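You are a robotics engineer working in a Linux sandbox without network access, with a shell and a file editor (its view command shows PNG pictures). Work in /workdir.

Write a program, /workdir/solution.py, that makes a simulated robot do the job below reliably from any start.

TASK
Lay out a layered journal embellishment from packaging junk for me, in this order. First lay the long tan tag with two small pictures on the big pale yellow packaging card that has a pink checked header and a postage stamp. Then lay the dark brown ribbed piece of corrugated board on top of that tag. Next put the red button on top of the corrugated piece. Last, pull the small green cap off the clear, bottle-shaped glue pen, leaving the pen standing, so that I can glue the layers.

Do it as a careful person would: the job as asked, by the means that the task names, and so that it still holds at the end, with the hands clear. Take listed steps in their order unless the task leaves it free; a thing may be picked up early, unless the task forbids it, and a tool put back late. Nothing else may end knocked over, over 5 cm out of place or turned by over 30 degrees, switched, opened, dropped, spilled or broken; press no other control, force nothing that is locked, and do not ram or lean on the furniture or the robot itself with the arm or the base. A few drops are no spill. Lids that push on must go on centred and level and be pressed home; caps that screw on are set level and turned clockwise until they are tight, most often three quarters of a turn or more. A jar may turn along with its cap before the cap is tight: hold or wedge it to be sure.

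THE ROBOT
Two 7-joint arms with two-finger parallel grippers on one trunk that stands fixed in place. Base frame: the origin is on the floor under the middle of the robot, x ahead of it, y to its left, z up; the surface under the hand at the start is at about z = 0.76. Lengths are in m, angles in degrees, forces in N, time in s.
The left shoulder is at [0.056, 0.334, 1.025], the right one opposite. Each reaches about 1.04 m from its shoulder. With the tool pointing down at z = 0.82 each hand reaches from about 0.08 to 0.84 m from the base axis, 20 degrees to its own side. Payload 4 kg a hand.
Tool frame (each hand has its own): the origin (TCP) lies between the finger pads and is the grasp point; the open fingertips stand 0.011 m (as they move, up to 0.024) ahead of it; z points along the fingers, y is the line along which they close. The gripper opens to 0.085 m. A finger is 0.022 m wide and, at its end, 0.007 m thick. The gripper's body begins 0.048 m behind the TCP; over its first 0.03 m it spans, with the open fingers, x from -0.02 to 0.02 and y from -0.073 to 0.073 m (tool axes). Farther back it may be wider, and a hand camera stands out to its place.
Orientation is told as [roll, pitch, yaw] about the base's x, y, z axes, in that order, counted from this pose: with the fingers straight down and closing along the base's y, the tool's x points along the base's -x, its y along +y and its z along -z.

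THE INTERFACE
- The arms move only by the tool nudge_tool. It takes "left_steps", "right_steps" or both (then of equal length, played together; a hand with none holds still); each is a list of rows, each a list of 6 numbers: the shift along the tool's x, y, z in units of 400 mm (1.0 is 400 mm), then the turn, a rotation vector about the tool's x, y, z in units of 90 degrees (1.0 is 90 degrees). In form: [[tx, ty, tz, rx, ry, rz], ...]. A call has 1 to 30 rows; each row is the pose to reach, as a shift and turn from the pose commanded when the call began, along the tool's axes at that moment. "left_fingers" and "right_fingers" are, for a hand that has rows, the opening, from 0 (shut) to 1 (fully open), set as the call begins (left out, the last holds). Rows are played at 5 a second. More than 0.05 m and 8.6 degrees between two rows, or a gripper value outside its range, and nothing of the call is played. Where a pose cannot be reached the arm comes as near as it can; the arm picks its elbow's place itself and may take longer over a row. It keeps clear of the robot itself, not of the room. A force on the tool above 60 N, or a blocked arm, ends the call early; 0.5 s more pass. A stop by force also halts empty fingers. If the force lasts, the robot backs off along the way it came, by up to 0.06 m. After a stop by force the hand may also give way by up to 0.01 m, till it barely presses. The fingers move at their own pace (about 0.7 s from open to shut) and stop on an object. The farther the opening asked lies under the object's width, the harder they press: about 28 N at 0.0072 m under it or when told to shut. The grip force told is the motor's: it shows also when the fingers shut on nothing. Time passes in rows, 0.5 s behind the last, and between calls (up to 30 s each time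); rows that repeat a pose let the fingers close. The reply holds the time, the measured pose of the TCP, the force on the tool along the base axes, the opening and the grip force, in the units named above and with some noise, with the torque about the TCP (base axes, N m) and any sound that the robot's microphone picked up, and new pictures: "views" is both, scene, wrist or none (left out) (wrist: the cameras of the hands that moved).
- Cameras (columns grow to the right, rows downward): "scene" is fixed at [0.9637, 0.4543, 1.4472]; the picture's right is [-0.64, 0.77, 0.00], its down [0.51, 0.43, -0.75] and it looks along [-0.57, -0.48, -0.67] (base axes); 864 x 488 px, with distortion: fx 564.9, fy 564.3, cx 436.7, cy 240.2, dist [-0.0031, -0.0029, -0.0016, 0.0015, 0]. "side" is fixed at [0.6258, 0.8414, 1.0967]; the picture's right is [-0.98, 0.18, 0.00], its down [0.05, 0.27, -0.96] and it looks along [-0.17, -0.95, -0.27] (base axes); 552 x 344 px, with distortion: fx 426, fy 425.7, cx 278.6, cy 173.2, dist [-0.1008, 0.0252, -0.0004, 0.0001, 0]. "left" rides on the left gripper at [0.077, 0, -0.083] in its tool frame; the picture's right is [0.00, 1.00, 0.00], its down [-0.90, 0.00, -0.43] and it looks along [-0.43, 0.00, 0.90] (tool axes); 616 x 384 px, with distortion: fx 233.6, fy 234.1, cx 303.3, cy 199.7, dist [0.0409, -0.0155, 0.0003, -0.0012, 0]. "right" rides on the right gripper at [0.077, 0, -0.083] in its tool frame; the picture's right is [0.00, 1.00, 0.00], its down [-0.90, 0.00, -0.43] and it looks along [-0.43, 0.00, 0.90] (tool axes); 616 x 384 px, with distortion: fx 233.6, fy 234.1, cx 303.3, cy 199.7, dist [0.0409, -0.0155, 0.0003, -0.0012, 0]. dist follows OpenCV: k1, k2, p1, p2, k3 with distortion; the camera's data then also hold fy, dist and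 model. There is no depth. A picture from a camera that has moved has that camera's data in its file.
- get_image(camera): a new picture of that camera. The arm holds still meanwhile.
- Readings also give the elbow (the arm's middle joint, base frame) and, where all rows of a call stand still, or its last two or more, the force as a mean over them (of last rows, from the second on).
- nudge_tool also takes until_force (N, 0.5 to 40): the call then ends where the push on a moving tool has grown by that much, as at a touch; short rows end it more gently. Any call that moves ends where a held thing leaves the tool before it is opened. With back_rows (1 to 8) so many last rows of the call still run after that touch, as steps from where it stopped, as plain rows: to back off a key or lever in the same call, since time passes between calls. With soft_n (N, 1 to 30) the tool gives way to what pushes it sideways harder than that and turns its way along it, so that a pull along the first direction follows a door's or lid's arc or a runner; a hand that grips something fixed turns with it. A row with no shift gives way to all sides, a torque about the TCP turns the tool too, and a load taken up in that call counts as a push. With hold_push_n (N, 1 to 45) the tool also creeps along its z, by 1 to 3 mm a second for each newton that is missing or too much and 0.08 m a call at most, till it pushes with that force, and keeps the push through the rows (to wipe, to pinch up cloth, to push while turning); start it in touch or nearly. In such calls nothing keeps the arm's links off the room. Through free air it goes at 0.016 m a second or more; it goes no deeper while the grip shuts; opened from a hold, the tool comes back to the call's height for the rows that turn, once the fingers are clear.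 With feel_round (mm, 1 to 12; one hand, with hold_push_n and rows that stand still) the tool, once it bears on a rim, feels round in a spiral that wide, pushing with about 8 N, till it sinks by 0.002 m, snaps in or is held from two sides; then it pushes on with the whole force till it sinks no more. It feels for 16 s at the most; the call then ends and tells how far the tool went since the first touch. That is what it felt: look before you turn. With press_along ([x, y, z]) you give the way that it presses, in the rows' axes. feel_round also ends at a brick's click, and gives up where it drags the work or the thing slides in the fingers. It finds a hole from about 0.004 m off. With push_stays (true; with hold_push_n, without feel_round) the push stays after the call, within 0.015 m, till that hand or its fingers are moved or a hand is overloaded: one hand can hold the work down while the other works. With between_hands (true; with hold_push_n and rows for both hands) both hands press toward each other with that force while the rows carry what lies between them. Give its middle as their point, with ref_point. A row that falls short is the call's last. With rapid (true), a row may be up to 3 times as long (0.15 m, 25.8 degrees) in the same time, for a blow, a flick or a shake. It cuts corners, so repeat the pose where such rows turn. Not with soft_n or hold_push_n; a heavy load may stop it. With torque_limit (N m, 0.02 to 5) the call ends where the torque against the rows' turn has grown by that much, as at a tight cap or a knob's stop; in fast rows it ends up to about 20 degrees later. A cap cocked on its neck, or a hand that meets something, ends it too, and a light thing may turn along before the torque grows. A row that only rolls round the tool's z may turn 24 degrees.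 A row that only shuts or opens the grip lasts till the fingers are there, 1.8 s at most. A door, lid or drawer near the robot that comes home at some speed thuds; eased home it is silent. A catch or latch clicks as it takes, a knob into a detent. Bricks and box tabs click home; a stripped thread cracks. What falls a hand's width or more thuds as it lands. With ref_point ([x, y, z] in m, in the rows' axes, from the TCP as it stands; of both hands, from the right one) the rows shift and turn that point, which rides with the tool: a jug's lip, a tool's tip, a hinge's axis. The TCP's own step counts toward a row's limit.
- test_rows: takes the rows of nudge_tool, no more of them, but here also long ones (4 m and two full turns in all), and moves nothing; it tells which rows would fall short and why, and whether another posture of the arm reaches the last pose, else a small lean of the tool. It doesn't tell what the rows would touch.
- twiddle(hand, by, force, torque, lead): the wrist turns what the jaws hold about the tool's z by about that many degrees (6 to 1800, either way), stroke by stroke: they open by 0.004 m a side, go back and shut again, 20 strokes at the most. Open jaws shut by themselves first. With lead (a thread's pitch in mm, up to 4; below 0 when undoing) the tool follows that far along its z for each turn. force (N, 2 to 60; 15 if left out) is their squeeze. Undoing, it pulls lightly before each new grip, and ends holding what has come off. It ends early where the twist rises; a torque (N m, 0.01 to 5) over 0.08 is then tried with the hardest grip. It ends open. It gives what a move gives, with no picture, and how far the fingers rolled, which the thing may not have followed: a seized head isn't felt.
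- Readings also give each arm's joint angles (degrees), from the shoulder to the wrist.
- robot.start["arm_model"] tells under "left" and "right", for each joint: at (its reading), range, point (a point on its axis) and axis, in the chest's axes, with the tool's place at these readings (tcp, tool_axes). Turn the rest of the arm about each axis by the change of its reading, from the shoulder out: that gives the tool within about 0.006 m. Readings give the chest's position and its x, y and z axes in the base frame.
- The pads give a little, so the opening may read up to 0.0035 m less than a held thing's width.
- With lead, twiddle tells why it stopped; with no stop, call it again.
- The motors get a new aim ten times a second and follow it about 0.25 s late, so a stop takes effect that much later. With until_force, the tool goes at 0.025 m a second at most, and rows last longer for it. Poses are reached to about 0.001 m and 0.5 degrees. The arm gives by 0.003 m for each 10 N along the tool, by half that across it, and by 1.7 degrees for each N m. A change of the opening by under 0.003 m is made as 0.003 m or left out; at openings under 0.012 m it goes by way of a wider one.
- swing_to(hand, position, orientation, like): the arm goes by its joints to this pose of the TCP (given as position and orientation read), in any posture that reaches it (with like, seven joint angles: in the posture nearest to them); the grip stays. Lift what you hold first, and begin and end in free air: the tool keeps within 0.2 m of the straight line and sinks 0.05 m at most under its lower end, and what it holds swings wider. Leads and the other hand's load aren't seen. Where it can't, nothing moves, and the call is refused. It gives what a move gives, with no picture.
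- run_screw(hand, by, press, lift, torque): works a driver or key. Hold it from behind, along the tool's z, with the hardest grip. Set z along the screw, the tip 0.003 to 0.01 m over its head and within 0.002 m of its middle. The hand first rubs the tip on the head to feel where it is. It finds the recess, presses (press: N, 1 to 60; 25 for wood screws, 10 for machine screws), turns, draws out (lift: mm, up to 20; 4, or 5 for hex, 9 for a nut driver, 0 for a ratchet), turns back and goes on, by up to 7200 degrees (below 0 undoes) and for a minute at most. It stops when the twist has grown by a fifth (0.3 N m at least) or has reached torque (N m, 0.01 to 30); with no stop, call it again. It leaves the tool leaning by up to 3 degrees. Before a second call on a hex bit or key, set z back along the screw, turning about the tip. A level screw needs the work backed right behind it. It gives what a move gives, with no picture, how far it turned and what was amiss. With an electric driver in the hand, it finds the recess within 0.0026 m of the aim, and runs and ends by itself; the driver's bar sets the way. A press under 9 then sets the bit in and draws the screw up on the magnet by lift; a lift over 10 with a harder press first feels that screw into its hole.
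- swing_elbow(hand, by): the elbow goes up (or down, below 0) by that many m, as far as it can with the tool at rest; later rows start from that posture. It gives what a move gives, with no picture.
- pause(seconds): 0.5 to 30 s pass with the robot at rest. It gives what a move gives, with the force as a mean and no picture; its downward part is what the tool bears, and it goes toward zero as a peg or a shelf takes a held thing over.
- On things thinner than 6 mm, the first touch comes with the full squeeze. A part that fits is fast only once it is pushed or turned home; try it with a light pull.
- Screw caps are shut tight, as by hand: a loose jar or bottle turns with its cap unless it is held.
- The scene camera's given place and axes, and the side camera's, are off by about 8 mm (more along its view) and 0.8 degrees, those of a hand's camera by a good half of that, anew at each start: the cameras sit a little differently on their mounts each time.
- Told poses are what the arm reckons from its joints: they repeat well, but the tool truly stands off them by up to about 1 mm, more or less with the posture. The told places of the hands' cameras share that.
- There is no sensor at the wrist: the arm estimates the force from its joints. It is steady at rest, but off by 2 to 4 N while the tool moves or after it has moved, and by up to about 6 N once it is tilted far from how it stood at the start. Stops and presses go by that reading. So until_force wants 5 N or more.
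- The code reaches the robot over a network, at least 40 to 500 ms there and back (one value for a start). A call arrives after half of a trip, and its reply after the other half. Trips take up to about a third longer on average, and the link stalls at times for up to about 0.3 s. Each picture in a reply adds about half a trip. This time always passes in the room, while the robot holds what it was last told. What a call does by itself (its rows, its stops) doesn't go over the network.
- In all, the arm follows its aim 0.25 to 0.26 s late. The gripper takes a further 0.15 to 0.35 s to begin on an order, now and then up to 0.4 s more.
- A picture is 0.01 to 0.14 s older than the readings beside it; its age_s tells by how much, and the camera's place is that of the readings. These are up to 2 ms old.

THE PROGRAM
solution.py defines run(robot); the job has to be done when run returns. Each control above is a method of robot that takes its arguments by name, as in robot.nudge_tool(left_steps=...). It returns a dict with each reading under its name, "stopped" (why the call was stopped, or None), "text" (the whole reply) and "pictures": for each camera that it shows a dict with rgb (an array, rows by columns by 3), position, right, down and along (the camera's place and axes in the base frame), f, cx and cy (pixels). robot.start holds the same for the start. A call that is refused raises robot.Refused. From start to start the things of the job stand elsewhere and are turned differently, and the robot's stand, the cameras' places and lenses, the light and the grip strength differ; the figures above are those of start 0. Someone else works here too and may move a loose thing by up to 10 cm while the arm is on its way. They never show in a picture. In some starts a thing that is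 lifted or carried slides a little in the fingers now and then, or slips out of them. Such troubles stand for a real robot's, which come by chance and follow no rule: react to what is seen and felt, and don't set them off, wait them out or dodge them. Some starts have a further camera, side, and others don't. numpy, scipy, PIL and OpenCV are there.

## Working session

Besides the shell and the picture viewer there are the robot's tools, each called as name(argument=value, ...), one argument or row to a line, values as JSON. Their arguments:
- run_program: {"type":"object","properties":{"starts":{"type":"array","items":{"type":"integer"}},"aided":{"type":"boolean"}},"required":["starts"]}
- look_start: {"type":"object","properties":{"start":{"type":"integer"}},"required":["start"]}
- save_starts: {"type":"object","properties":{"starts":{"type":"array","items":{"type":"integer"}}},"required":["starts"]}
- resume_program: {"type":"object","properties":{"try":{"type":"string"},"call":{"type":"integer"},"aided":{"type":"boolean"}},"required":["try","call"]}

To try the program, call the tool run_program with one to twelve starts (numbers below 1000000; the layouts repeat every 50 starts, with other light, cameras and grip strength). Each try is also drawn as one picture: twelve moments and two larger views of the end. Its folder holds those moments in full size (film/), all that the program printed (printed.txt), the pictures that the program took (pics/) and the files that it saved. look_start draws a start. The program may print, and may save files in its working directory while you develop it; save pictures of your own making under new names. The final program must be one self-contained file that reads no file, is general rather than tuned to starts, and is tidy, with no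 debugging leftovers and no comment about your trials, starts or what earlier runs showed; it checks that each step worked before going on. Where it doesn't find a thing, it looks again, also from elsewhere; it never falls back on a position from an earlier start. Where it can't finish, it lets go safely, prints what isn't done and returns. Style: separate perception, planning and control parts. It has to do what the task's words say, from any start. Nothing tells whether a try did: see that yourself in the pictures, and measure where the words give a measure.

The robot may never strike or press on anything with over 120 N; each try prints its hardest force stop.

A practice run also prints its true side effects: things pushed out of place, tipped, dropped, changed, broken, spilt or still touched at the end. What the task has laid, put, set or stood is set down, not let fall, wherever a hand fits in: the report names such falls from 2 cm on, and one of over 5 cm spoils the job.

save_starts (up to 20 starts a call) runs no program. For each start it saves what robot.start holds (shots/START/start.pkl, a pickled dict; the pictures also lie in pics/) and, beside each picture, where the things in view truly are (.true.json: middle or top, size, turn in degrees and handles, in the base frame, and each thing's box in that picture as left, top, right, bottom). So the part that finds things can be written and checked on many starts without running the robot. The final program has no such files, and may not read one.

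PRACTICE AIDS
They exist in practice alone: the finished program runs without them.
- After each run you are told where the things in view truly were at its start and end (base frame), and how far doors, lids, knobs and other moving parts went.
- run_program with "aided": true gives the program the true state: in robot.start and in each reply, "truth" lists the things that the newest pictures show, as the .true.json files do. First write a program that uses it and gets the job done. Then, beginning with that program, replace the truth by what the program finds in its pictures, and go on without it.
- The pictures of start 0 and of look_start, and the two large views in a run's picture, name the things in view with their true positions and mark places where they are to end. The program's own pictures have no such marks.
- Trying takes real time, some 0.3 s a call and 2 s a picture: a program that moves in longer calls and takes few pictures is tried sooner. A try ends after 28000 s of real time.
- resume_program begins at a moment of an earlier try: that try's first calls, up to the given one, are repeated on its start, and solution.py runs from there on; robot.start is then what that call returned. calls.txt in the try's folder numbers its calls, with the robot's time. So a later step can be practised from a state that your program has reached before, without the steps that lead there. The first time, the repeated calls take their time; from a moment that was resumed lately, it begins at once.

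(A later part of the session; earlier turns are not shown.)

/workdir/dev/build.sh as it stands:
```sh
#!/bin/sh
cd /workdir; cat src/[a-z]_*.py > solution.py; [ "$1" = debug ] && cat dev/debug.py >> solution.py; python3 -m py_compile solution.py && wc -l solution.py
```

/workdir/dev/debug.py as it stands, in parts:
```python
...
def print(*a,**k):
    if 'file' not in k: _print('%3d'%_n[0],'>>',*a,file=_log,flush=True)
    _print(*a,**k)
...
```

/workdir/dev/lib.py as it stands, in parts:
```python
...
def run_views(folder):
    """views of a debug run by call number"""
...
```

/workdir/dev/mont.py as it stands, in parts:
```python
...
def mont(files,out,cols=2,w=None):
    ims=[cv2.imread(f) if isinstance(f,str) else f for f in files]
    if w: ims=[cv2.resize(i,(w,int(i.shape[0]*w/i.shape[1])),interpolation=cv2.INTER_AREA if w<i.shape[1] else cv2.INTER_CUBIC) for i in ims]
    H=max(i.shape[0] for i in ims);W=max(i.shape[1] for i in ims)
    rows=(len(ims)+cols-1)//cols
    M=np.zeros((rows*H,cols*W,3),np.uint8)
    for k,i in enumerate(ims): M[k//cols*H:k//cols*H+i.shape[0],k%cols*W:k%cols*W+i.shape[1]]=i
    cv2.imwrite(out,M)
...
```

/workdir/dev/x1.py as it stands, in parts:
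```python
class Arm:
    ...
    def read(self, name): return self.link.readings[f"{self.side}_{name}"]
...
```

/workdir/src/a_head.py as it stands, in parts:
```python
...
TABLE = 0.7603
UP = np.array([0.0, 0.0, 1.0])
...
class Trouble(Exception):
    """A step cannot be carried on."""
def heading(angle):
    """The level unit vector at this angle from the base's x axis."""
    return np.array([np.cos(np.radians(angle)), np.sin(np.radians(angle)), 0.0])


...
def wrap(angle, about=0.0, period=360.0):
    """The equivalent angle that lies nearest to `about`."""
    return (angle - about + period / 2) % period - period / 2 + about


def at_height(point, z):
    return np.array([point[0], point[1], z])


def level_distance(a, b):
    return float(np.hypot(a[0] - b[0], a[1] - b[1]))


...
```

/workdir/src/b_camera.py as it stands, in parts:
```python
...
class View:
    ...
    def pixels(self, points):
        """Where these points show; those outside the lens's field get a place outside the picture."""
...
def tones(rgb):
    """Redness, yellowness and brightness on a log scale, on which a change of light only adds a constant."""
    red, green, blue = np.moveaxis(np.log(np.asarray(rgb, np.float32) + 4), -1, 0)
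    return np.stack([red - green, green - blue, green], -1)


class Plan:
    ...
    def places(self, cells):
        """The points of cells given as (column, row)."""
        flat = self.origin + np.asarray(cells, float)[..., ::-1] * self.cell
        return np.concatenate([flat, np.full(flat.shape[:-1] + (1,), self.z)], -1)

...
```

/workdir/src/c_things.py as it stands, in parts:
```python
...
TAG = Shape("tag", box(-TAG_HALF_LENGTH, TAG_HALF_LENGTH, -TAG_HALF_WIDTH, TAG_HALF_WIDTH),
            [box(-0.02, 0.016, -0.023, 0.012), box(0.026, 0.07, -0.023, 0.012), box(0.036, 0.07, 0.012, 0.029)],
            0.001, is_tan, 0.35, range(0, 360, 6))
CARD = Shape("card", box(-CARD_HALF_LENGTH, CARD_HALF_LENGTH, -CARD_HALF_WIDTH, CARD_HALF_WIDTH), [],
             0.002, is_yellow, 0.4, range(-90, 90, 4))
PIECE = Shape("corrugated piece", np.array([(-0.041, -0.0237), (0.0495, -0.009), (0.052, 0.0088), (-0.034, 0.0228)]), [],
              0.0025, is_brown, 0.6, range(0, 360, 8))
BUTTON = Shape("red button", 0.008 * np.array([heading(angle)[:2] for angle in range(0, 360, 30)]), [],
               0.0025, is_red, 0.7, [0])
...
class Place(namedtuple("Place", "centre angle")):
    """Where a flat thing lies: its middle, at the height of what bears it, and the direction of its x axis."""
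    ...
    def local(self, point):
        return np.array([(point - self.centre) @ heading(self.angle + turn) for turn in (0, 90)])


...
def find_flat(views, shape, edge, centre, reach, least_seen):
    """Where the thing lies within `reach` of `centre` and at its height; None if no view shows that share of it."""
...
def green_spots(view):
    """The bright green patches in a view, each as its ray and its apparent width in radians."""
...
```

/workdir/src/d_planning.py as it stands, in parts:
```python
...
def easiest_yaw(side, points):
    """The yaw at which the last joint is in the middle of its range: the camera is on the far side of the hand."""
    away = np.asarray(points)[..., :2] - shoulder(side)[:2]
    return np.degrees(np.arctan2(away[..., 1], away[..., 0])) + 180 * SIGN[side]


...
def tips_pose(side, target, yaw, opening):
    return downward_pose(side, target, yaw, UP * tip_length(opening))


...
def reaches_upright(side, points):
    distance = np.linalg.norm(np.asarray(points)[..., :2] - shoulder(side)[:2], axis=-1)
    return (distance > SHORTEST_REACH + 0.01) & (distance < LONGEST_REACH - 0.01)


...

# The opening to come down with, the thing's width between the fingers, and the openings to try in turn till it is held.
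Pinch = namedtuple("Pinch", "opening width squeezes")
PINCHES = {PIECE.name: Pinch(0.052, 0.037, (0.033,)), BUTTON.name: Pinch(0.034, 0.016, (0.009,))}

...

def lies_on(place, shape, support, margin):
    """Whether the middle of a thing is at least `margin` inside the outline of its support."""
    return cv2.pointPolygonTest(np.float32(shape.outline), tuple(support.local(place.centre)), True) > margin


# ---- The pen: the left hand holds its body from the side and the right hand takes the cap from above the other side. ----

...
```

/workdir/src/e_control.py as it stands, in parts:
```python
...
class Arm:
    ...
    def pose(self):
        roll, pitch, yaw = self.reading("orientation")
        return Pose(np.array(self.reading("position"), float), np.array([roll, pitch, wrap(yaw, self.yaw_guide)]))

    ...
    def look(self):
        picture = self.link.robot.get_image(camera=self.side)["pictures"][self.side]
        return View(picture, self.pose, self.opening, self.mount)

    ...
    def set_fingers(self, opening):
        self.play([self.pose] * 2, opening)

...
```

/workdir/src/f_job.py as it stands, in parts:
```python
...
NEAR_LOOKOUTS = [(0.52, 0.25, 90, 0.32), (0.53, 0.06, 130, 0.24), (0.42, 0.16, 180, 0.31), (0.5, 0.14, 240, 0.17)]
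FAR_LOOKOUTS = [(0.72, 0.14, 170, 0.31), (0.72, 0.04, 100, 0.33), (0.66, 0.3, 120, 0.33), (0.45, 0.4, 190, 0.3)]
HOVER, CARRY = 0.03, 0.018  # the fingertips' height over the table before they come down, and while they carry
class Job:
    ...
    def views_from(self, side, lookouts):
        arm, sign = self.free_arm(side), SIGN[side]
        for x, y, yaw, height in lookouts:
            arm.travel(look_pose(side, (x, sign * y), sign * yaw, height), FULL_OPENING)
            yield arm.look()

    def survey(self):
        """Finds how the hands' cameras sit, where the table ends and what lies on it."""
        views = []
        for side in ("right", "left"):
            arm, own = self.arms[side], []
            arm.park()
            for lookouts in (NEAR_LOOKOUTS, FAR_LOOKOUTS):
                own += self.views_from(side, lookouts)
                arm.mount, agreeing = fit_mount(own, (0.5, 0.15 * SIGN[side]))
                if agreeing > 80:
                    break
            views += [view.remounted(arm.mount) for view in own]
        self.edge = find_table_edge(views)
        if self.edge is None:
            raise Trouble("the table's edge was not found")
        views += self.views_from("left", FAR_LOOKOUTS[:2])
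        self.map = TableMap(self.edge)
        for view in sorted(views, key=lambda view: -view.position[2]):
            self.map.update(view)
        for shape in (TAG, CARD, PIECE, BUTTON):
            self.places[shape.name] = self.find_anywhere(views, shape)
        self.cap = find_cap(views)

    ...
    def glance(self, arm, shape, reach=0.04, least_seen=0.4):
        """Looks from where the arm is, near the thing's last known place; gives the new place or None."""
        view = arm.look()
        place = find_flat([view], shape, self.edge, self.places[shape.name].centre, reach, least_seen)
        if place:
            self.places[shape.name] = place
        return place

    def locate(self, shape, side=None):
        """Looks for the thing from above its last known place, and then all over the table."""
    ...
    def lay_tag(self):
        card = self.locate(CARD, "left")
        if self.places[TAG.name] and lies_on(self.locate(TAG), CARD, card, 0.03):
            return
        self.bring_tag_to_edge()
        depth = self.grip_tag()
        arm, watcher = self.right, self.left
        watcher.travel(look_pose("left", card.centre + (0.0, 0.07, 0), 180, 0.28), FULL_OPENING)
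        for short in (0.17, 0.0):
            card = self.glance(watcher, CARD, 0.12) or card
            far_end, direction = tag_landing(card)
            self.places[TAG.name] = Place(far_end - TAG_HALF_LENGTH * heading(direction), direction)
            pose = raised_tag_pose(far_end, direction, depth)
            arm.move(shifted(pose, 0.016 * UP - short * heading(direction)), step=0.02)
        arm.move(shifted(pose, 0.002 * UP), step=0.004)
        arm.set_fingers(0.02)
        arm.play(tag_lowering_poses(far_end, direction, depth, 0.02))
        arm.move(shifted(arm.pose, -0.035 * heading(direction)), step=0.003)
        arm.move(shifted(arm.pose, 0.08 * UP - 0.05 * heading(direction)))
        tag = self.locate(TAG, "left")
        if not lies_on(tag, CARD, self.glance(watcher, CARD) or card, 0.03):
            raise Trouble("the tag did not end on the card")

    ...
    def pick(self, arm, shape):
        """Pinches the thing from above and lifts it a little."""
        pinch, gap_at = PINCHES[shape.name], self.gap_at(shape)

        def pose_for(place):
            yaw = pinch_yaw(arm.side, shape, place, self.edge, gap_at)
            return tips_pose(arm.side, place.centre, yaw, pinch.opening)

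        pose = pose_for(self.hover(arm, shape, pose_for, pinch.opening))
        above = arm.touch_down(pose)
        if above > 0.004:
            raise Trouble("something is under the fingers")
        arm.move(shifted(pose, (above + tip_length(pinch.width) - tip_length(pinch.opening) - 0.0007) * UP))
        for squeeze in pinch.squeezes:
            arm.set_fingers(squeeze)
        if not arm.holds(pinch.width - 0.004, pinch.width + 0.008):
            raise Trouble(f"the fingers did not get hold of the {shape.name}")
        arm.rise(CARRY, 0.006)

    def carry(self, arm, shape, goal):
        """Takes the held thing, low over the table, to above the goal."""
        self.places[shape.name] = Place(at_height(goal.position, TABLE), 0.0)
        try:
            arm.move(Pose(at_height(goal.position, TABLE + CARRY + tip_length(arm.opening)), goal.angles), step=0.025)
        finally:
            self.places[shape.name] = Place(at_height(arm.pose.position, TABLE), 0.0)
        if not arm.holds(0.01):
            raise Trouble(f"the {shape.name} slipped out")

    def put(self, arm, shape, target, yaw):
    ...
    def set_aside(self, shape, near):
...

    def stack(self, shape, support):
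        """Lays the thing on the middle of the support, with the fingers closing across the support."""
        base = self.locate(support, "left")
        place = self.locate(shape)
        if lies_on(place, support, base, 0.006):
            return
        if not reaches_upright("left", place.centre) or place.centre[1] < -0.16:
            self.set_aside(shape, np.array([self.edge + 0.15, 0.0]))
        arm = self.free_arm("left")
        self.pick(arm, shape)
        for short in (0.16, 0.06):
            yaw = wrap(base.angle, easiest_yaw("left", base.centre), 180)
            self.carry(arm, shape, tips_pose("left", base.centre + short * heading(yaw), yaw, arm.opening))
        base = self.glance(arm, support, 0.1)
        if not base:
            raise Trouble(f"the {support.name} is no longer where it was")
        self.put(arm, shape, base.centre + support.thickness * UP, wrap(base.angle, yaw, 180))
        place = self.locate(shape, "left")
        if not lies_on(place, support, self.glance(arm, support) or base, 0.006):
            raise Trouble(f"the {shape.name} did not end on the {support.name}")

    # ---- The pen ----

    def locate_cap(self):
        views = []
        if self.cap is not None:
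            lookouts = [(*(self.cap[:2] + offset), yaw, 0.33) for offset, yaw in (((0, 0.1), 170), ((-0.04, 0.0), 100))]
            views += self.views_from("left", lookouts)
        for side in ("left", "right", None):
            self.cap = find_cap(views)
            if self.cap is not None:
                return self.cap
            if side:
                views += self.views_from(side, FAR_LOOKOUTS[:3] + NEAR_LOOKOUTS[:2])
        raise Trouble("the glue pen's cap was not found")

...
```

```bash
cd /workdir; sed -n '50,215p' runs/017_start4/log.txt | cut -c1-150 | sed 's/ q \[[^]]*\]//'
```

```text
 47 t125 move<travel<locate r [0.388, -0.253, 0.917] [0, 0, -166] Fz -0.9 w 0.0853 0.0 
 48    find tag 0.14 [0.43, -0.243, 0.76] 317 err [0.0, 1.2] -0.6
 49 t132 swing<grip_tag<lay_tag r [0.3377, -0.1739, 0.8925] [-70, 0, 47] Fz -2.5 w 0.0853 0.1 
 50 t133 move<grip_tag<lay_tag r [0.3383, -0.1735, 0.8131] [-70, 0, 47] Fz -1.4 w 0.0319 0.1 
 51    find tag 0.02 [0.425, -0.242, 0.76] 317 err [-4.2, -1.4] -0.2
 52 t135 move<grip_tag<lay_tag r [0.3378, -0.1726, 0.7625] [-70, 0, 47] Fz -0.7 w 0.0319 0.0 
 53 t137 move<grip_tag<lay_tag r [0.3678, -0.2015, 0.7622] [-70, 0, 47] Fz -0.5 w 0.0319 0.1 
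 54 t138 set_fingers<grip_tag<lay_tag r [0.3676, -0.2012, 0.7625] [-70, 0, 47] Fz -0.3 w 0.0161 0.2 
 55 t141 grip_tag<lay_tag<attempt r [0.374, -0.2058, 0.8106] [-70, 0, 47] Fz -2.6 w 0.0161 0.0 
 55       ~ finished kraft [0.438, -0.249, 0.78] -43.0 16 [0.759, 0.801]
 56 t142 set_fingers<grip_tag<lay_tag r [0.3738, -0.2057, 0.8117] [-70, 0, 47] Fz -2.7 w 0.0009 33.3 
 56       ~ finished kraft [0.439, -0.25, 0.784] -43.0 19 [0.759, 0.81]
 57 t144 move<rise<grip_tag r [0.3737, -0.2063, 0.8275] [-70, 0, 47] Fz -2.4 w 0.0009 33.2 
 57       ~ finished kraft [0.437, -0.25, 0.796] -43.0 22 [0.768, 0.825]
 58 t148 move<travel<lay_tag l [0.7296, 0.2177, 0.957] [0, 1, 180] Fz 1.0 w 0.0853 0.0 
 59    find card 0.12 [0.763, 0.147, 0.76] 6 err [-4.3, 1.9] 0.9
 60 t153 move<lay_tag<attempt r [0.5222, 0.1089, 0.8286] [-70, 0, 96] Fz 0.5 w 0.0009 33.2 
 60       ~ finished kraft [0.6, 0.126, 0.797] 6.0 23 [0.768, 0.827]
 61    find card 0.12 [0.763, 0.147, 0.76] 6 err [-4.1, 2.0] 0.9
 62 t156 move<lay_tag<attempt r [0.691, 0.1277, 0.8282] [-70, 0, 96] Fz -0.9 w 0.0009 33.8 
 62       ~ finished kraft [0.769, 0.145, 0.797] 6.0 22 [0.769, 0.826]
 63 t158 move<lay_tag<attempt r [0.6901, 0.1269, 0.8148] [-70, 0, 96] Fz -0.4 w 0.0009 33.4 
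 63       ~ finished kraft [0.77, 0.145, 0.787] 6.0 19 [0.762, 0.813]
 64 t159 set_fingers<lay_tag<attempt r [0.69, 0.1271, 0.8147] [-70, 0, 96] Fz -0.4 w 0.0201 0.1 
 64       ~ finished kraft [0.768, 0.145, 0.783] 6.0 15 [0.762, 0.803]
 65 t162 lay_tag<attempt<run r [0.6907, 0.1274, 0.7928] [-50, 0, 96] Fz -0.9 w 0.0201 0.1 
 65       ~ finished kraft [0.767, 0.144, 0.771] 7.0 6 [0.762, 0.78]
 66 t165 move<lay_tag<attempt r [0.6552, 0.1241, 0.7932] [-50, 0, 96] Fz -0.8 w 0.0201 0.1 
 66       ~ finished kraft [0.767, 0.143, 0.763] 7.0 1 [0.761, 0.766]
 67 t167 move<lay_tag<attempt r [0.6058, 0.119, 0.8727] [-50, 0, 96] Fz -1.5 w 0.0201 0.1 
 68 t168 park<free_arm<locate r [0.4996, 0.1185, 0.9707] [-50, 0, 96] Fz 0.1 w 0.0201 0.0 
 69 t173 swing<park<free_arm r [0.3998, -0.4399, 1.0] [0, 0, -120] Fz 0.3 w 0.0201 0.0 
 70 t175 move<travel<locate l [0.7137, 0.1564, 0.9195] [0, 0, 165] Fz 1.9 w 0.0853 0.2 
 71    find tag 0.14 [0.76, 0.145, 0.762] 8 err [-4.5, 4.7] 0.1
 72    find card 0.04 [0.77, 0.147, 0.76] 6 err [1.8, 2.2] 0.6
 72 >> Done: laying the tag on the card.
 73 t178 move<travel<locate l [0.718, 0.1567, 0.9154] [0, 0, 165] Fz 0.2 w 0.0853 0.1 
 74    find tag 0.14 [0.76, 0.145, 0.762] 8 err [-4.2, 4.8] 0.1
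 75 t182 park<free_arm<locate l [0.5001, 0.1556, 0.9691] [0, 0, 165] Fz -0.5 w 0.0853 0.0 
 76 t187 swing<park<free_arm l [0.4009, 0.4405, 1.0002] [0, 0, 120] Fz 0.5 w 0.0853 0.1 
 77 t191 move<travel<locate r [0.4534, -0.0621, 0.9179] [0, 0, -146] Fz 1.0 w 0.0853 0.2 
 78    find corrugated piece 0.14 [0.489, -0.038, 0.76] 125 err [-1.2, 1.1] -0.1
 79 t194 park<free_arm<stack r [0.4537, -0.0627, 0.9704] [0, 0, -146] Fz 1.2 w 0.0853 0.1 
 80 t198 swing<park<free_arm r [0.4002, -0.4404, 0.9998] [0, 0, -120] Fz -0.3 w 0.0853 0.0 
 81 t204 move<travel<hover l [0.4849, -0.0384, 0.8097] [0, 0, 124] Fz 0.4 w 0.0524 0.1 
 82    find corrugated piece 0.04 [0.488, -0.038, 0.76] 125 err [-1.4, 1.6] -0.2
 83 t206 move<touch_down<pick l [0.4881, -0.0391, 0.7894] [0, 0, 125] Fz 1.2 w 0.0524 0.1 
 84 t209 touch_down<pick<stack l [0.4882, -0.0381, 0.7802] [0, 0, 125] Fz 2.1 w 0.0524 0.0 stopped in row 7 (left hand):
 85 t209 move<pick<stack l [0.4886, -0.0381, 0.7813] [0, 0, 125] Fz 0.9 w 0.0524 0.0 
 86 t211 set_fingers<pick<stack l [0.4885, -0.0386, 0.7826] [0, 0, 125] Fz 2.4 w 0.0384 19.3 
 87 t212 move<rise<pick l [0.4878, -0.0379, 0.7994] [0, 0, 125] Fz -0.4 w 0.0384 19.8 
 87       ~ piece of inked [0.482, -0.04, 0.778] 47.0 2 [0.774, 0.781]
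 88 t215 move<carry<stack l [0.6021, 0.1237, 0.7999] [0, 0, -172] Fz 0.9 w 0.0384 19.0 
 88       ~ piece of inked [0.601, 0.117, 0.778] 110.0 2 [0.775, 0.782]
 89 t216 move<carry<stack l [0.7012, 0.1368, 0.8012] [0, 0, -172] Fz 0.7 w 0.0384 19.4 
 89       ~ piece of inked [0.7, 0.13, 0.779] 110.0 2 [0.776, 0.783]
 90    find tag 0.1 none
 90 >> Trouble: the tag is no longer where it was.
 91 t219 recover<attempt<run r [0.4, -0.4399, 1.05] [0, 0, -120] Fz -1.1 w 0.0853 0.1 
 92 t220 swing<park<recover r [0.3998, -0.4397, 1.0002] [0, 0, -120] Fz 0.0 w 0.0853 0.1 
 93 t222 recover<attempt<run l [0.7015, 0.137, 0.7845] [0, 0, -172] Fz 4.4 w 0.0384 18.7 
 93       ~ piece of inked [0.7, 0.13, 0.763] 110.0 2 [0.759, 0.767]
 94 t224 set_fingers<recover<attempt l [0.7011, 0.137, 0.7826] [0, 0, -172] Fz 1.4 w 0.0533 0.0 
 95 t226 recover<attempt<run l [0.7012, 0.1372, 0.8331] [0, 0, -172] Fz -0.3 w 0.0533 0.1 
 96 t229 park<recover<attempt l [0.5003, 0.1359, 0.97] [0, 0, -172] Fz 0.5 w 0.0533 0.0 
 97 t236 swing<park<recover l [0.4, 0.4398, 1.0001] [0, 0, 120] Fz 0.5 w 0.0533 0.1 
 98 t244 move<travel<locate l [0.7177, 0.1562, 0.9175] [0, 0, 165] Fz 0.7 w 0.0853 0.0 
 99    find tag 0.14 [0.761, 0.144, 0.762] 8 err [-3.7, 4.7] -0.3
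100 t246 move<travel<locate l [0.6593, 0.1485, 0.9167] [0, 0, 163] Fz 0.2 w 0.0853 0.1 
101    find corrugated piece 0.14 [0.702, 0.136, 0.76] 186 err [-1.5, -0.1] 0.3
101 >> Done: laying the corrugated piece on the tag.
102 t249 move<travel<locate l [0.6608, 0.1488, 0.9174] [0, 0, 163] Fz 0.0 w 0.0853 0.1 
103    find corrugated piece 0.14 [0.702, 0.136, 0.76] 186 err [-1.5, -0.0] 0.3
104 t252 park<free_arm<locate l [0.4995, 0.1489, 0.9705] [0, 0, 163] Fz 0.1 w 0.0853 0.1 
105 t258 swing<park<free_arm l [0.3996, 0.4402, 1.0001] [0, 0, 120] Fz 0.6 w 0.0853 0.1 
106 t261 move<travel<locate r [0.5358, -0.2074, 0.918] [0, 0, -165] Fz 0.5 w 0.0853 0.0 
107    find red button 0.14 [0.579, -0.197, 0.76] -0 err [-0.1, 1.1] 0.0
108 t263 move<travel<locate r [0.5373, -0.2081, 0.9171] [0, 0, -165] Fz 1.1 w 0.0853 0.1 
109    find red button 0.14 [0.579, -0.197, 0.76] 0 err [0.0, 1.0] 0.0
110 t266 move<travel<hover r [0.5797, -0.1965, 0.8135] [0, 0, -166] Fz 0.7 w 0.0344 0.1 
111    find red button 0.04 [0.58, -0.197, 0.76] -0 err [0.6, 1.1] 0.0
112 t267 move<touch_down<pick r [0.5787, -0.1971, 0.7907] [0, 0, -165] Fz 0.1 w 0.0344 0.1 
113 t270 touch_down<pick<set_aside r [0.5796, -0.1971, 0.7833] [0, 0, -165] Fz 1.9 w 0.0344 0.0 stopped in row 7 (right h
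114 t270 move<pick<set_aside r [0.5796, -0.1974, 0.7833] [0, 0, -165] Fz 0.4 w 0.0344 0.1 
115 t272 set_fingers<pick<set_aside r [0.5798, -0.1971, 0.7843] [0, 0, -165] Fz 2.0 w 0.0155 22.2 
116 t274 move<rise<pick r [0.5794, -0.1967, 0.8017] [0, 0, -165] Fz -0.2 w 0.0155 21.8 
116       ~ red button [0.578, -0.198, 0.779] -7.0 1 [0.777, 0.781]
117 t276 move<carry<put r [0.5583, -0.0546, 0.8009] [0, 0, -165] Fz 1.0 w 0.0084 0.1 stopped in row 6 (right hand): the
117       ~ red button [0.565, -0.114, 0.761] -3.0 0 [0.76, 0.763]
117 >> Trouble: the right hand fell short: stopped in row 6 (right hand): the held thing left the tool; the commanded pose is now the measured one.
118 t278 recover<attempt<run r [0.5583, -0.0552, 0.8513] [0, 0, -165] Fz -1.3 w 0.0084 0.1 
119 t279 park<recover<attempt r [0.5001, -0.0543, 0.9702] [0, 0, -165] Fz 1.0 w 0.0084 0.1 
120 t285 swing<park<recover r [0.3997, -0.4398, 1.0005] [0, 0, -120] Fz 1.0 w 0.0084 0.1 
121 t286 recover<attempt<run l [0.3998, 0.4401, 1.0505] [0, 0, 120] Fz -0.4 w 0.0853 0.0 
122 t288 swing<park<recover l [0.3997, 0.4402, 0.9998] [0, 0, 120] Fz 1.3 w 0.0853 0.0 
123 t291 move<travel<locate l [0.6613, 0.1488, 0.9175] [0, 0, 163] Fz 0.4 w 0.0853 0.1 
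124    find corrugated piece 0.14 [0.702, 0.136, 0.76] 186 err [-1.3, -0.2] 0.3
125 t294 park<free_arm<locate l [0.4993, 0.1486, 0.9697] [0, 0, 163] Fz -0.9 w 0.0853 0.0 
126 t299 swing<park<free_arm l [0.3996, 0.44, 1.0] [0, 0, 120] Fz 0.5 w 0.0853 0.0 
127 t304 move<travel<locate r [0.5178, -0.0745, 0.9167] [0, 0, -151] Fz 1.4 w 0.0849 0.0 
128    find red button 0.14 [0.565, -0.113, 0.76] -0 err [-0.4, 1.3] 0.0
129 t306 park<free_arm<stack r [0.5002, -0.0752, 0.9704] [0, 0, -151] Fz -0.5 w 0.0849 0.2 
130 t311 swing<park<free_arm r [0.3996, -0.4403, 1.0006] [0, 0, -120] Fz 1.2 w 0.0849 0.0 
131 t317 move<travel<hover l [0.5663, -0.1113, 0.8493] [0, 0, 139] Fz -1.3 w 0.0344 0.1 
132 t318 move<travel<hover l [0.5654, -0.1139, 0.8158] [0, 0, 139] Fz 1.1 w 0.0344 0.0 
133    find red button 0.04 [0.565, -0.114, 0.76] -0 err [-0.2, 0.1] 0.0
134 t320 move<touch_down<pick l [0.5639, -0.1128, 0.7878] [0, 0, 139] Fz 0.4 w 0.0344 0.0 
135 t322 touch_down<pick<stack l [0.5646, -0.1138, 0.7827] [0, 0, 139] Fz 0.9 w 0.0344 0.1 stopped in row 5 (left hand): 
136 t322 move<pick<stack l [0.5646, -0.1138, 0.7827] [0, 0, 138] Fz 0.4 w 0.0344 0.0 
137 t324 set_fingers<pick<stack l [0.5648, -0.1139, 0.784] [0, 0, 138] Fz 2.1 w 0.0155 21.7 
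138 t325 move<rise<pick l [0.5645, -0.1135, 0.8008] [0, 0, 138] Fz -0.2 w 0.0155 22.0 
138       ~ red button [0.564, -0.114, 0.779] -3.0 0 [0.777, 0.78]
139 t328 move<carry<stack l [0.5421, 0.1185, 0.8033] [0, 0, -173] Fz -0.6 w 0.0155 21.7 
139       ~ red button [0.542, 0.118, 0.781] 46.0 0 [0.779, 0.782]
140 t330 move<carry<stack l [0.6425, 0.1292, 0.8017] [0, 0, -174] Fz 0.0 w 0.0155 21.5 
140       ~ red button [0.643, 0.128, 0.779] 45.0 0 [0.778, 0.781]
141    find corrugated piece 0.1 [0.702, 0.136, 0.76] 186 err [-1.3, 0.1] 0.1
142 t332 move<carry<put l [0.7018, 0.1352, 0.8022] [0, 0, -174] Fz 0.6 w 0.0155 21.8 
142       ~ red button [0.702, 0.135, 0.78] 45.0 0 [0.778, 0.781]
143 t333 move<touch_down<put l [0.7028, 0.1364, 0.7952] [0, 0, -174] Fz 0.4 w 0.0155 21.8 
143       ~ red button [0.703, 0.136, 0.773] 45.0 0 [0.771, 0.774]
144 t335 touch_down<put<stack l [0.7019, 0.1355, 0.7882] [0, 0, -174] Fz 1.8 w 0.0155 21.9 stopped in row 7 (left han
144       ~ red button [0.702, 0.135, 0.766] 45.0 0 [0.764, 0.767]
145 t336 move<rise<put l [0.7018, 0.1355, 0.7882] [0, 0, -174] Fz 1.8 w 0.0155 22.1 
146 t337 set_fingers<put<stack l [0.7018, 0.1355, 0.7882] [0, 0, -174] Fz 1.3 w 0.0276 0.0 
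147 t339 move<rise<put l [0.7019, 0.1358, 0.8186] [0, 0, -174] Fz -0.4 w 0.0276 0.0 
148 t341 move<travel<locate l [0.6605, 0.1492, 0.9174] [0, 0, 163] Fz -0.1 w 0.0853 0.0 
149    find red button 0.14 [0.697, 0.14, 0.763] -0 err [-5.2, 3.9] 0.0
150    find corrugated piece 0.04 [0.702, 0.138, 0.76] 187 err [-1.3, 0.2] -0.2
150 >> Done: putting the red button on the piece.
150    find cap None err False
151 t344 move<travel<views_from l [0.6871, 0.1452, 0.9873] [0, 0, 170] Fz -0.1 w 0.0853 0.0 
153 t347 move<travel<views_from l [0.6907, 0.0809, 1.0044] [-5, 3, 100] Fz 0.2 w 0.0853 0.0 
155 t350 move<travel<views_from l [0.6436, 0.3264, 1.0085] [0, 0, 120] Fz 0.0 w 0.0853 0.0 
157 t352 move<travel<views_from l [0.52, 0.2818, 0.9961] [0, 0, 90] Fz 0.2 w 0.0853 0.1 
159 t355 move<travel<views_from l [0.5031, 0.093, 0.9182] [0, 0, 130] Fz 1.9 w 0.0853 0.0 
160    find cap None err False
161 t357 park<free_arm<views_from l [0.4999, 0.0932, 0.9698] [0, 0, 130] Fz -1.4 w 0.0853 0.1 
162 t361 swing<park<free_arm l [0.3995, 0.4402, 0.9996] [0, 0, 120] Fz 0.4 w 0.0853 0.0 
163 t364 move<travel<views_from r [0.6872, -0.1458, 0.987] [0, 0, -170] Fz 0.2 w 0.0849 0.0 
165 t368 move<travel<views_from r [0.6914, -0.0804, 1.0043] [5, 3, -100] Fz -0.1 w 0.0849 0.1 
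167 t371 move<travel<views_from r [0.6438, -0.3273, 1.0077] [0, 0, -120] Fz 0.2 w 0.0849 0.0 
169 t373 move<travel<views_from r [0.5194, -0.2819, 0.9977] [0, 0, -90] Fz 0.9 w 0.0849 0.1 
171 t376 move<travel<views_from r [0.502, -0.0931, 0.917] [0, 0, -130] Fz 1.1 w 0.0849 0.0 
172    find cap None err False
172 >> Trouble: the glue pen's cap was not found.
173 t379 recover<attempt<run r [0.5023, -0.0931, 0.9672] [0, 0, -130] Fz -1.4 w 0.0849 0.0 
174 t380 park<recover<attempt r [0.5001, -0.0932, 0.9707] [0, 0, -130] Fz -0.6 w 0.0849 0.1 
175 t384 swing<park<recover r [0.3996, -0.4398, 1.0002] [0, 0, -120] Fz 0.3 w 0.0849 0.1 
176 t386 recover<attempt<run l [0.3998, 0.4401, 1.0501] [0, 0, 120] Fz -0.7 w 0.0853 0.0 
177 t387 swing<park<recover l [0.4005, 0.4399, 1.0001] [0, 0, 120] Fz 1.0 w 0.0853 0.1 
177    find cap None err False
178 t390 move<travel<views_from l [0.6854, 0.1438, 0.9866] [0, 0, 170] Fz -0.3 w 0.0853 0.1 
180 t394 move<travel<views_from l [0.691, 0.0807, 1.0046] [-5, 4, 100] Fz 1.1 w 0.0853 0.1 
182 t397 move<travel<views_from l [0.644, 0.3276, 1.0081] [0, 0, 120] Fz -0.2 w 0.0853 0.1 
184 t399 move<travel<views_from l [0.5204, 0.2812, 0.9977] [0, 0, 90] Fz 1.2 w 0.0853 0.0 
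186 t402 move<travel<views_from l [0.502, 0.0938, 0.916] [0, 0, 130] Fz -0.1 w 0.0853 0.0 
187    find cap None err False
188 t404 park<free_arm<views_from l [0.4995, 0.0932, 0.9703] [0, 0, 130] Fz -0.1 w 0.0853 0.0 
189 t407 swing<park<free_arm l [0.3995, 0.4402, 0.9998] [0, 0, 120] Fz 0.0 w 0.0853 0.1 
190 t411 move<travel<views_from r [0.6876, -0.1464, 0.9864] [0, 0, -170] Fz 1.2 w 0.0849 0.0 
192 t414 move<travel<views_from r [0.6913, -0.0805, 1.0045] [5, 3, -100] Fz -0.1 w 0.0849 0.0 
194 t417 move<travel<views_from r [0.6434, -0.3273, 1.0064] [0, 0, -120] Fz 0.7 w 0.0849 0.0 
196 t419 move<travel<views_from r [0.5198, -0.2812, 0.9976] [0, 0, -90] Fz 0.9 w 0.0849 0.1 
198 t422 move<travel<views_from r [0.502, -0.0935, 0.9165] [0, 0, -130] Fz 0.7 w 0.0849 0.0 
199    find cap None err False
```

View /workdir/runs/017_start4/film.png

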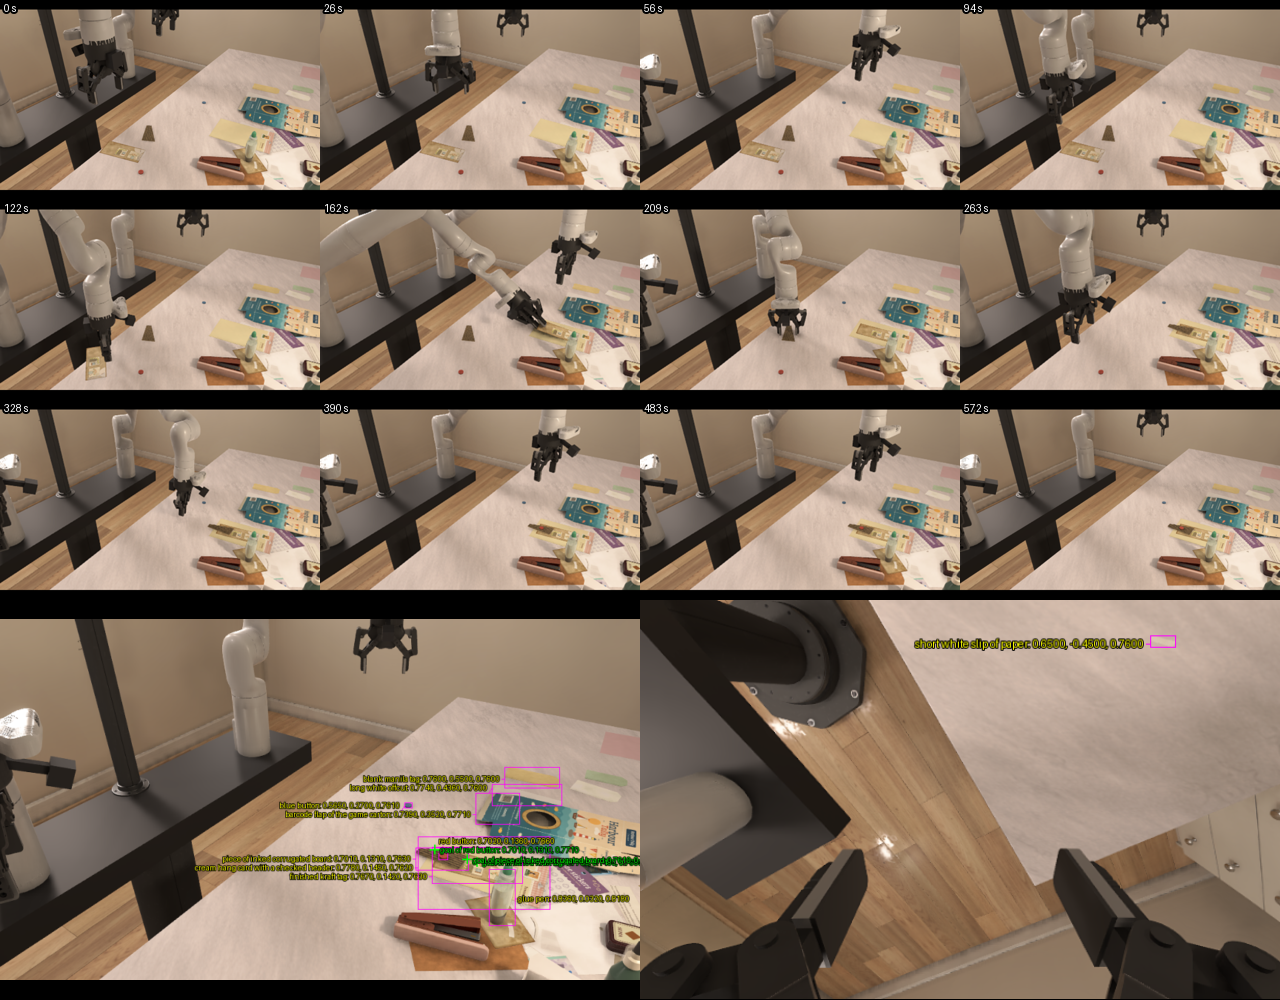

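```bash
cd /workdir; cat > /tmp/a.py <<'EOF'
exec(open('/workdir/dev/lib.py').read())
V=run_views('/workdir/runs/017_start4')
cap=np.array([0.835,0.031,0.871]); ims=[]
for n in (22,24,71,152,154,156,158,164,166):
    if n not in V: print('no',n); continue
    v=V[n]; px=v.pixels(cap); print(n,v.position,px,v.table_tone,len(green_spots(v)))
    if 0<px[0]<616 and 0<px[1]<384:
        x,y=np.int32(px); im=cv2.copyMakeBorder(v.rgb,40,40,40,40,0)[y:y+80,x:x+80]
        print('   ',(tones(cv2.GaussianBlur(v.rgb,(0,0),0.7))-v.table_tone)[y,x-4:x+5:2].round(2).tolist())
        ims.append(cv2.resize(im[...,::-1],None,fx=3,fy=3,interpolation=cv2.INTER_CUBIC))
ims+= [V[152].rgb[...,::-1],V[154].rgb[...,::-1]]
mont(ims[:-2],'/tmp/m1.png',5); mont(ims[-2:],'/tmp/m2.png',2)
a,b=cv2.imread('/tmp/m1.png'),cv2.imread('/tmp/m2.png'); mont([a,b],'/tmp/m.png',1)
EOF
python3 /tmp/a.py
```

```text
22 [0.759  0.1319 1.07  ] [451.2633 -87.25  ] [0.1116 0.0792 5.2832] 0
24 [0.6947 0.0103 1.089 ] [164.546   95.4014] [0.1107 0.0792 5.247 ] 1
    [[-0.550000011920929, 0.2800000011920929, -0.2800000011920929], [-0.5899999737739563, 0.25, -0.3700000047683716], [-0.5699999928474426, 0.23000000417232513, -0.38999998569488525], [-0.5199999809265137, 0.20000000298023224, -0.3799999952316284], [-0.5400000214576721, 0.2199999988079071, -0.4000000059604645]]
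71 [0.7841 0.1369 0.9985] [ 553.6729 -145.0902] [0.1098 0.0789 5.2883] 0
152 [0.76   0.1315 1.0688] [452.0248 -89.6424] [0.1119 0.0792 5.1985] 0
154 [0.6943 0.0106 1.0899] [166.1111  96.3655] [0.111  0.0791 5.2364] 1
    [[-0.5699999928474426, 0.25999999046325684, -0.3400000035762787], [-0.5699999928474426, 0.25, -0.3700000047683716], [-0.5, 0.18000000715255737, -0.3499999940395355], [-0.5099999904632568, 0.1899999976158142, -0.36000001430511475], [-0.5799999833106995, 0.2199999988079071, -0.41999998688697815]]
156 [0.6798 0.2612 1.09  ] [ 252.9601 -803.7539] [0.1105 0.0772 5.2933] 0
158 [0.5184 0.2067 1.0774] [-368.3743 -325.6703] [0.111  0.077  5.2883] 0
164 [ 0.7547 -0.1319  1.0641] [  43.2881 -114.8801] [0.1414 0.1163 5.1985] 0
166 [ 0.6934 -0.0159  1.0845] [448.8513   4.7428] [0.1416 0.1161 5.3327] 1
    [[-0.5699999928474426, 0.23999999463558197, -0.3199999928474426], [-0.5400000214576721, 0.20999999344348907, -0.30000001192092896], [-0.49000000953674316, 0.18000000715255737, -0.2800000011920929], [-0.49000000953674316, 0.20000000298023224, -0.25999999046325684], [-0.5600000023841858, 0.23999999463558197, -0.3199999928474426]]
```

View /tmp/m.png

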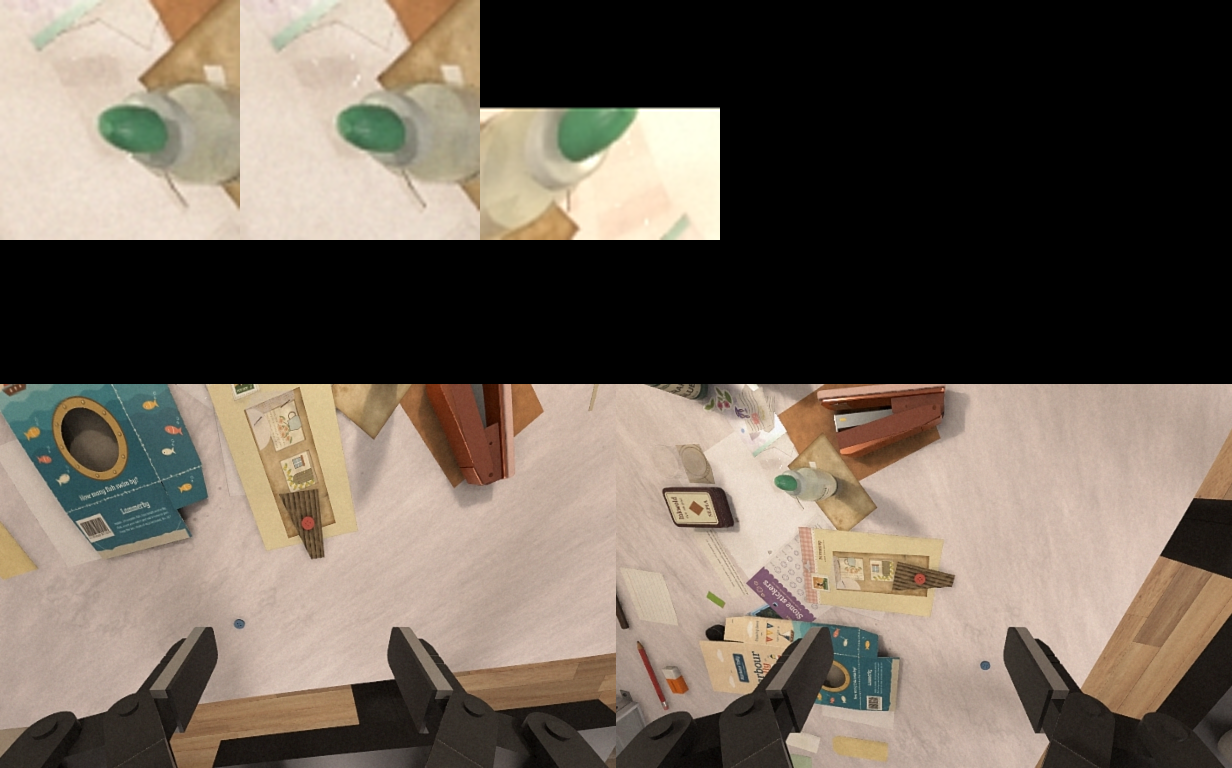

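```bash
cd /workdir; python3 - <<'EOF'
s=open('src/f_job.py').read()
s=s.replace('''FAR_LOOKOUTS = [(0.72, 0.14, 170, 0.31), (0.72, 0.04, 100, 0.33), (0.66, 0.3, 120, 0.33), (0.45, 0.4, 190, 0.3)]''',
'''FAR_LOOKOUTS = [(0.7, 0.14, 170, 0.31), (0.76, 0.02, 100, 0.33), (0.64, -0.02, 100, 0.33), (0.66, 0.3, 120, 0.33),
                (0.45, 0.4, 190, 0.3)]''')
s=s.replace('views += self.views_from("left", FAR_LOOKOUTS[:2])','views += self.views_from("left", FAR_LOOKOUTS[:3])')
s=s.replace('''            lookouts = [(*(self.cap[:2] + offset), yaw, 0.33) for offset, yaw in (((0, 0.1), 170), ((-0.04, 0.0), 100))]
''','''            lookouts = [(self.cap[0] - short, self.cap[1] - 0.02, 100, 0.33) for short in (0.16, 0.04)]
''')
s=s.replace("FAR_LOOKOUTS[:3] + NEAR_LOOKOUTS[:2]","FAR_LOOKOUTS[1:4] + NEAR_LOOKOUTS[:2]")
old=s[s.index("    def stack(self, shape, support):"):s.index("    # ---- The pen ----")]
new='''    def stack(self, shape, support):
        """Lays the thing on the middle of the support, with the fingers closing across the support."""
        place = self.locate(shape)
        if not reaches_upright("left", place.centre) or place.centre[1] < -0.16:
            self.set_aside(shape, np.array([self.edge + 0.15, 0.0]))
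        base = self.locate(support, "left")
        if lies_on(shape, self.places[shape.name], base):
            return
        arm, yaw = self.left, wrap(base.angle, easiest_yaw("left", base.centre), 180)
        self.pick(arm, shape)
        if level_distance(arm.pose.position, base.centre) > 0.12:
            self.carry(arm, shape, tips_pose("left", base.centre + 0.16 * heading(yaw), yaw, arm.opening))
        self.put(arm, shape, base.centre + support.thickness * UP, yaw)
        if not lies_on(shape, self.locate(shape, "left"), self.locate(support, "left")):
            raise Trouble(f"the {shape.name} did not end on the middle of the {support.name}")

'''
s=s.replace(old,new)
s=s.replace("lies_on(self.locate(TAG), CARD, card, 0.03)","lies_on(TAG, self.locate(TAG), card)")
s=s.replace("lies_on(tag, CARD, self.glance(watcher, CARD) or card, 0.03)","lies_on(TAG, tag, self.glance(watcher, CARD) or card)")
s=s.replace('''        self.places[shape.name] = Place(at_height(goal.position, TABLE), 0.0)
        try:''','''        try:''')
s=s.replace('''        for squeeze in pinch.squeezes:
            arm.set_fingers(squeeze)
''','''        arm.set_fingers(pinch.squeeze)
''')
s=s.replace('''        view = arm.look()
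        place = find_flat([view], shape, self.edge, self.places[shape.name].centre, reach, least_seen)''','''        place = find_flat([arm.look()], shape, self.edge, self.places[shape.name].centre, reach, least_seen)''')
open('src/f_job.py','w').write(s)
s=open('src/d_planning.py').read()
old=s[s.index("def lies_on("):s.index("# ---- The pen:")]
new='''def lies_on(shape, place, support):
    """Whether a layer lies near enough to the middle of the one under it."""
    leeway = {TAG.name: (0.035, 0.025), PIECE.name: (0.025, 0.012), BUTTON.name: (0.015, 0.007)}[shape.name]
    return bool(np.all(np.abs(support.local(place.centre)) < leeway))


'''
s=s.replace(old,new)
s=s.replace('''# The opening to come down with, the thing's width between the fingers, and the openings to try in turn till it is held.
Pinch = namedtuple("Pinch", "opening width squeezes")
PINCHES = {PIECE.name: Pinch(0.052, 0.037, (0.033,)), BUTTON.name: Pinch(0.034, 0.016, (0.009,))}''','''# The opening to come down with, the thing's width between the fingers, and the opening asked to hold it.
Pinch = namedtuple("Pinch", "opening width squeeze")
PINCHES = {PIECE.name: Pinch(0.052, 0.037, 0.033), BUTTON.name: Pinch(0.034, 0.016, 0.009)}''')
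open('src/d_planning.py','w').write(s)
EOF
dev/build.sh debug
cat > dev/lg.sh <<'EOF'
#!/bin/sh
# lg.sh run from to : compact log
awk -v a=${2:-0} -v b=${3:-9999} '$1>=a && $1<=b' /workdir/runs/$1*/log.txt | sed 's/ q \[[^]]*\]//; s/stopped in row [0-9]* ([a-z]* hand): //' | cut -c1-${4:-140}
EOF
chmod +x dev/lg.sh
```

```text
1296 solution.py
```

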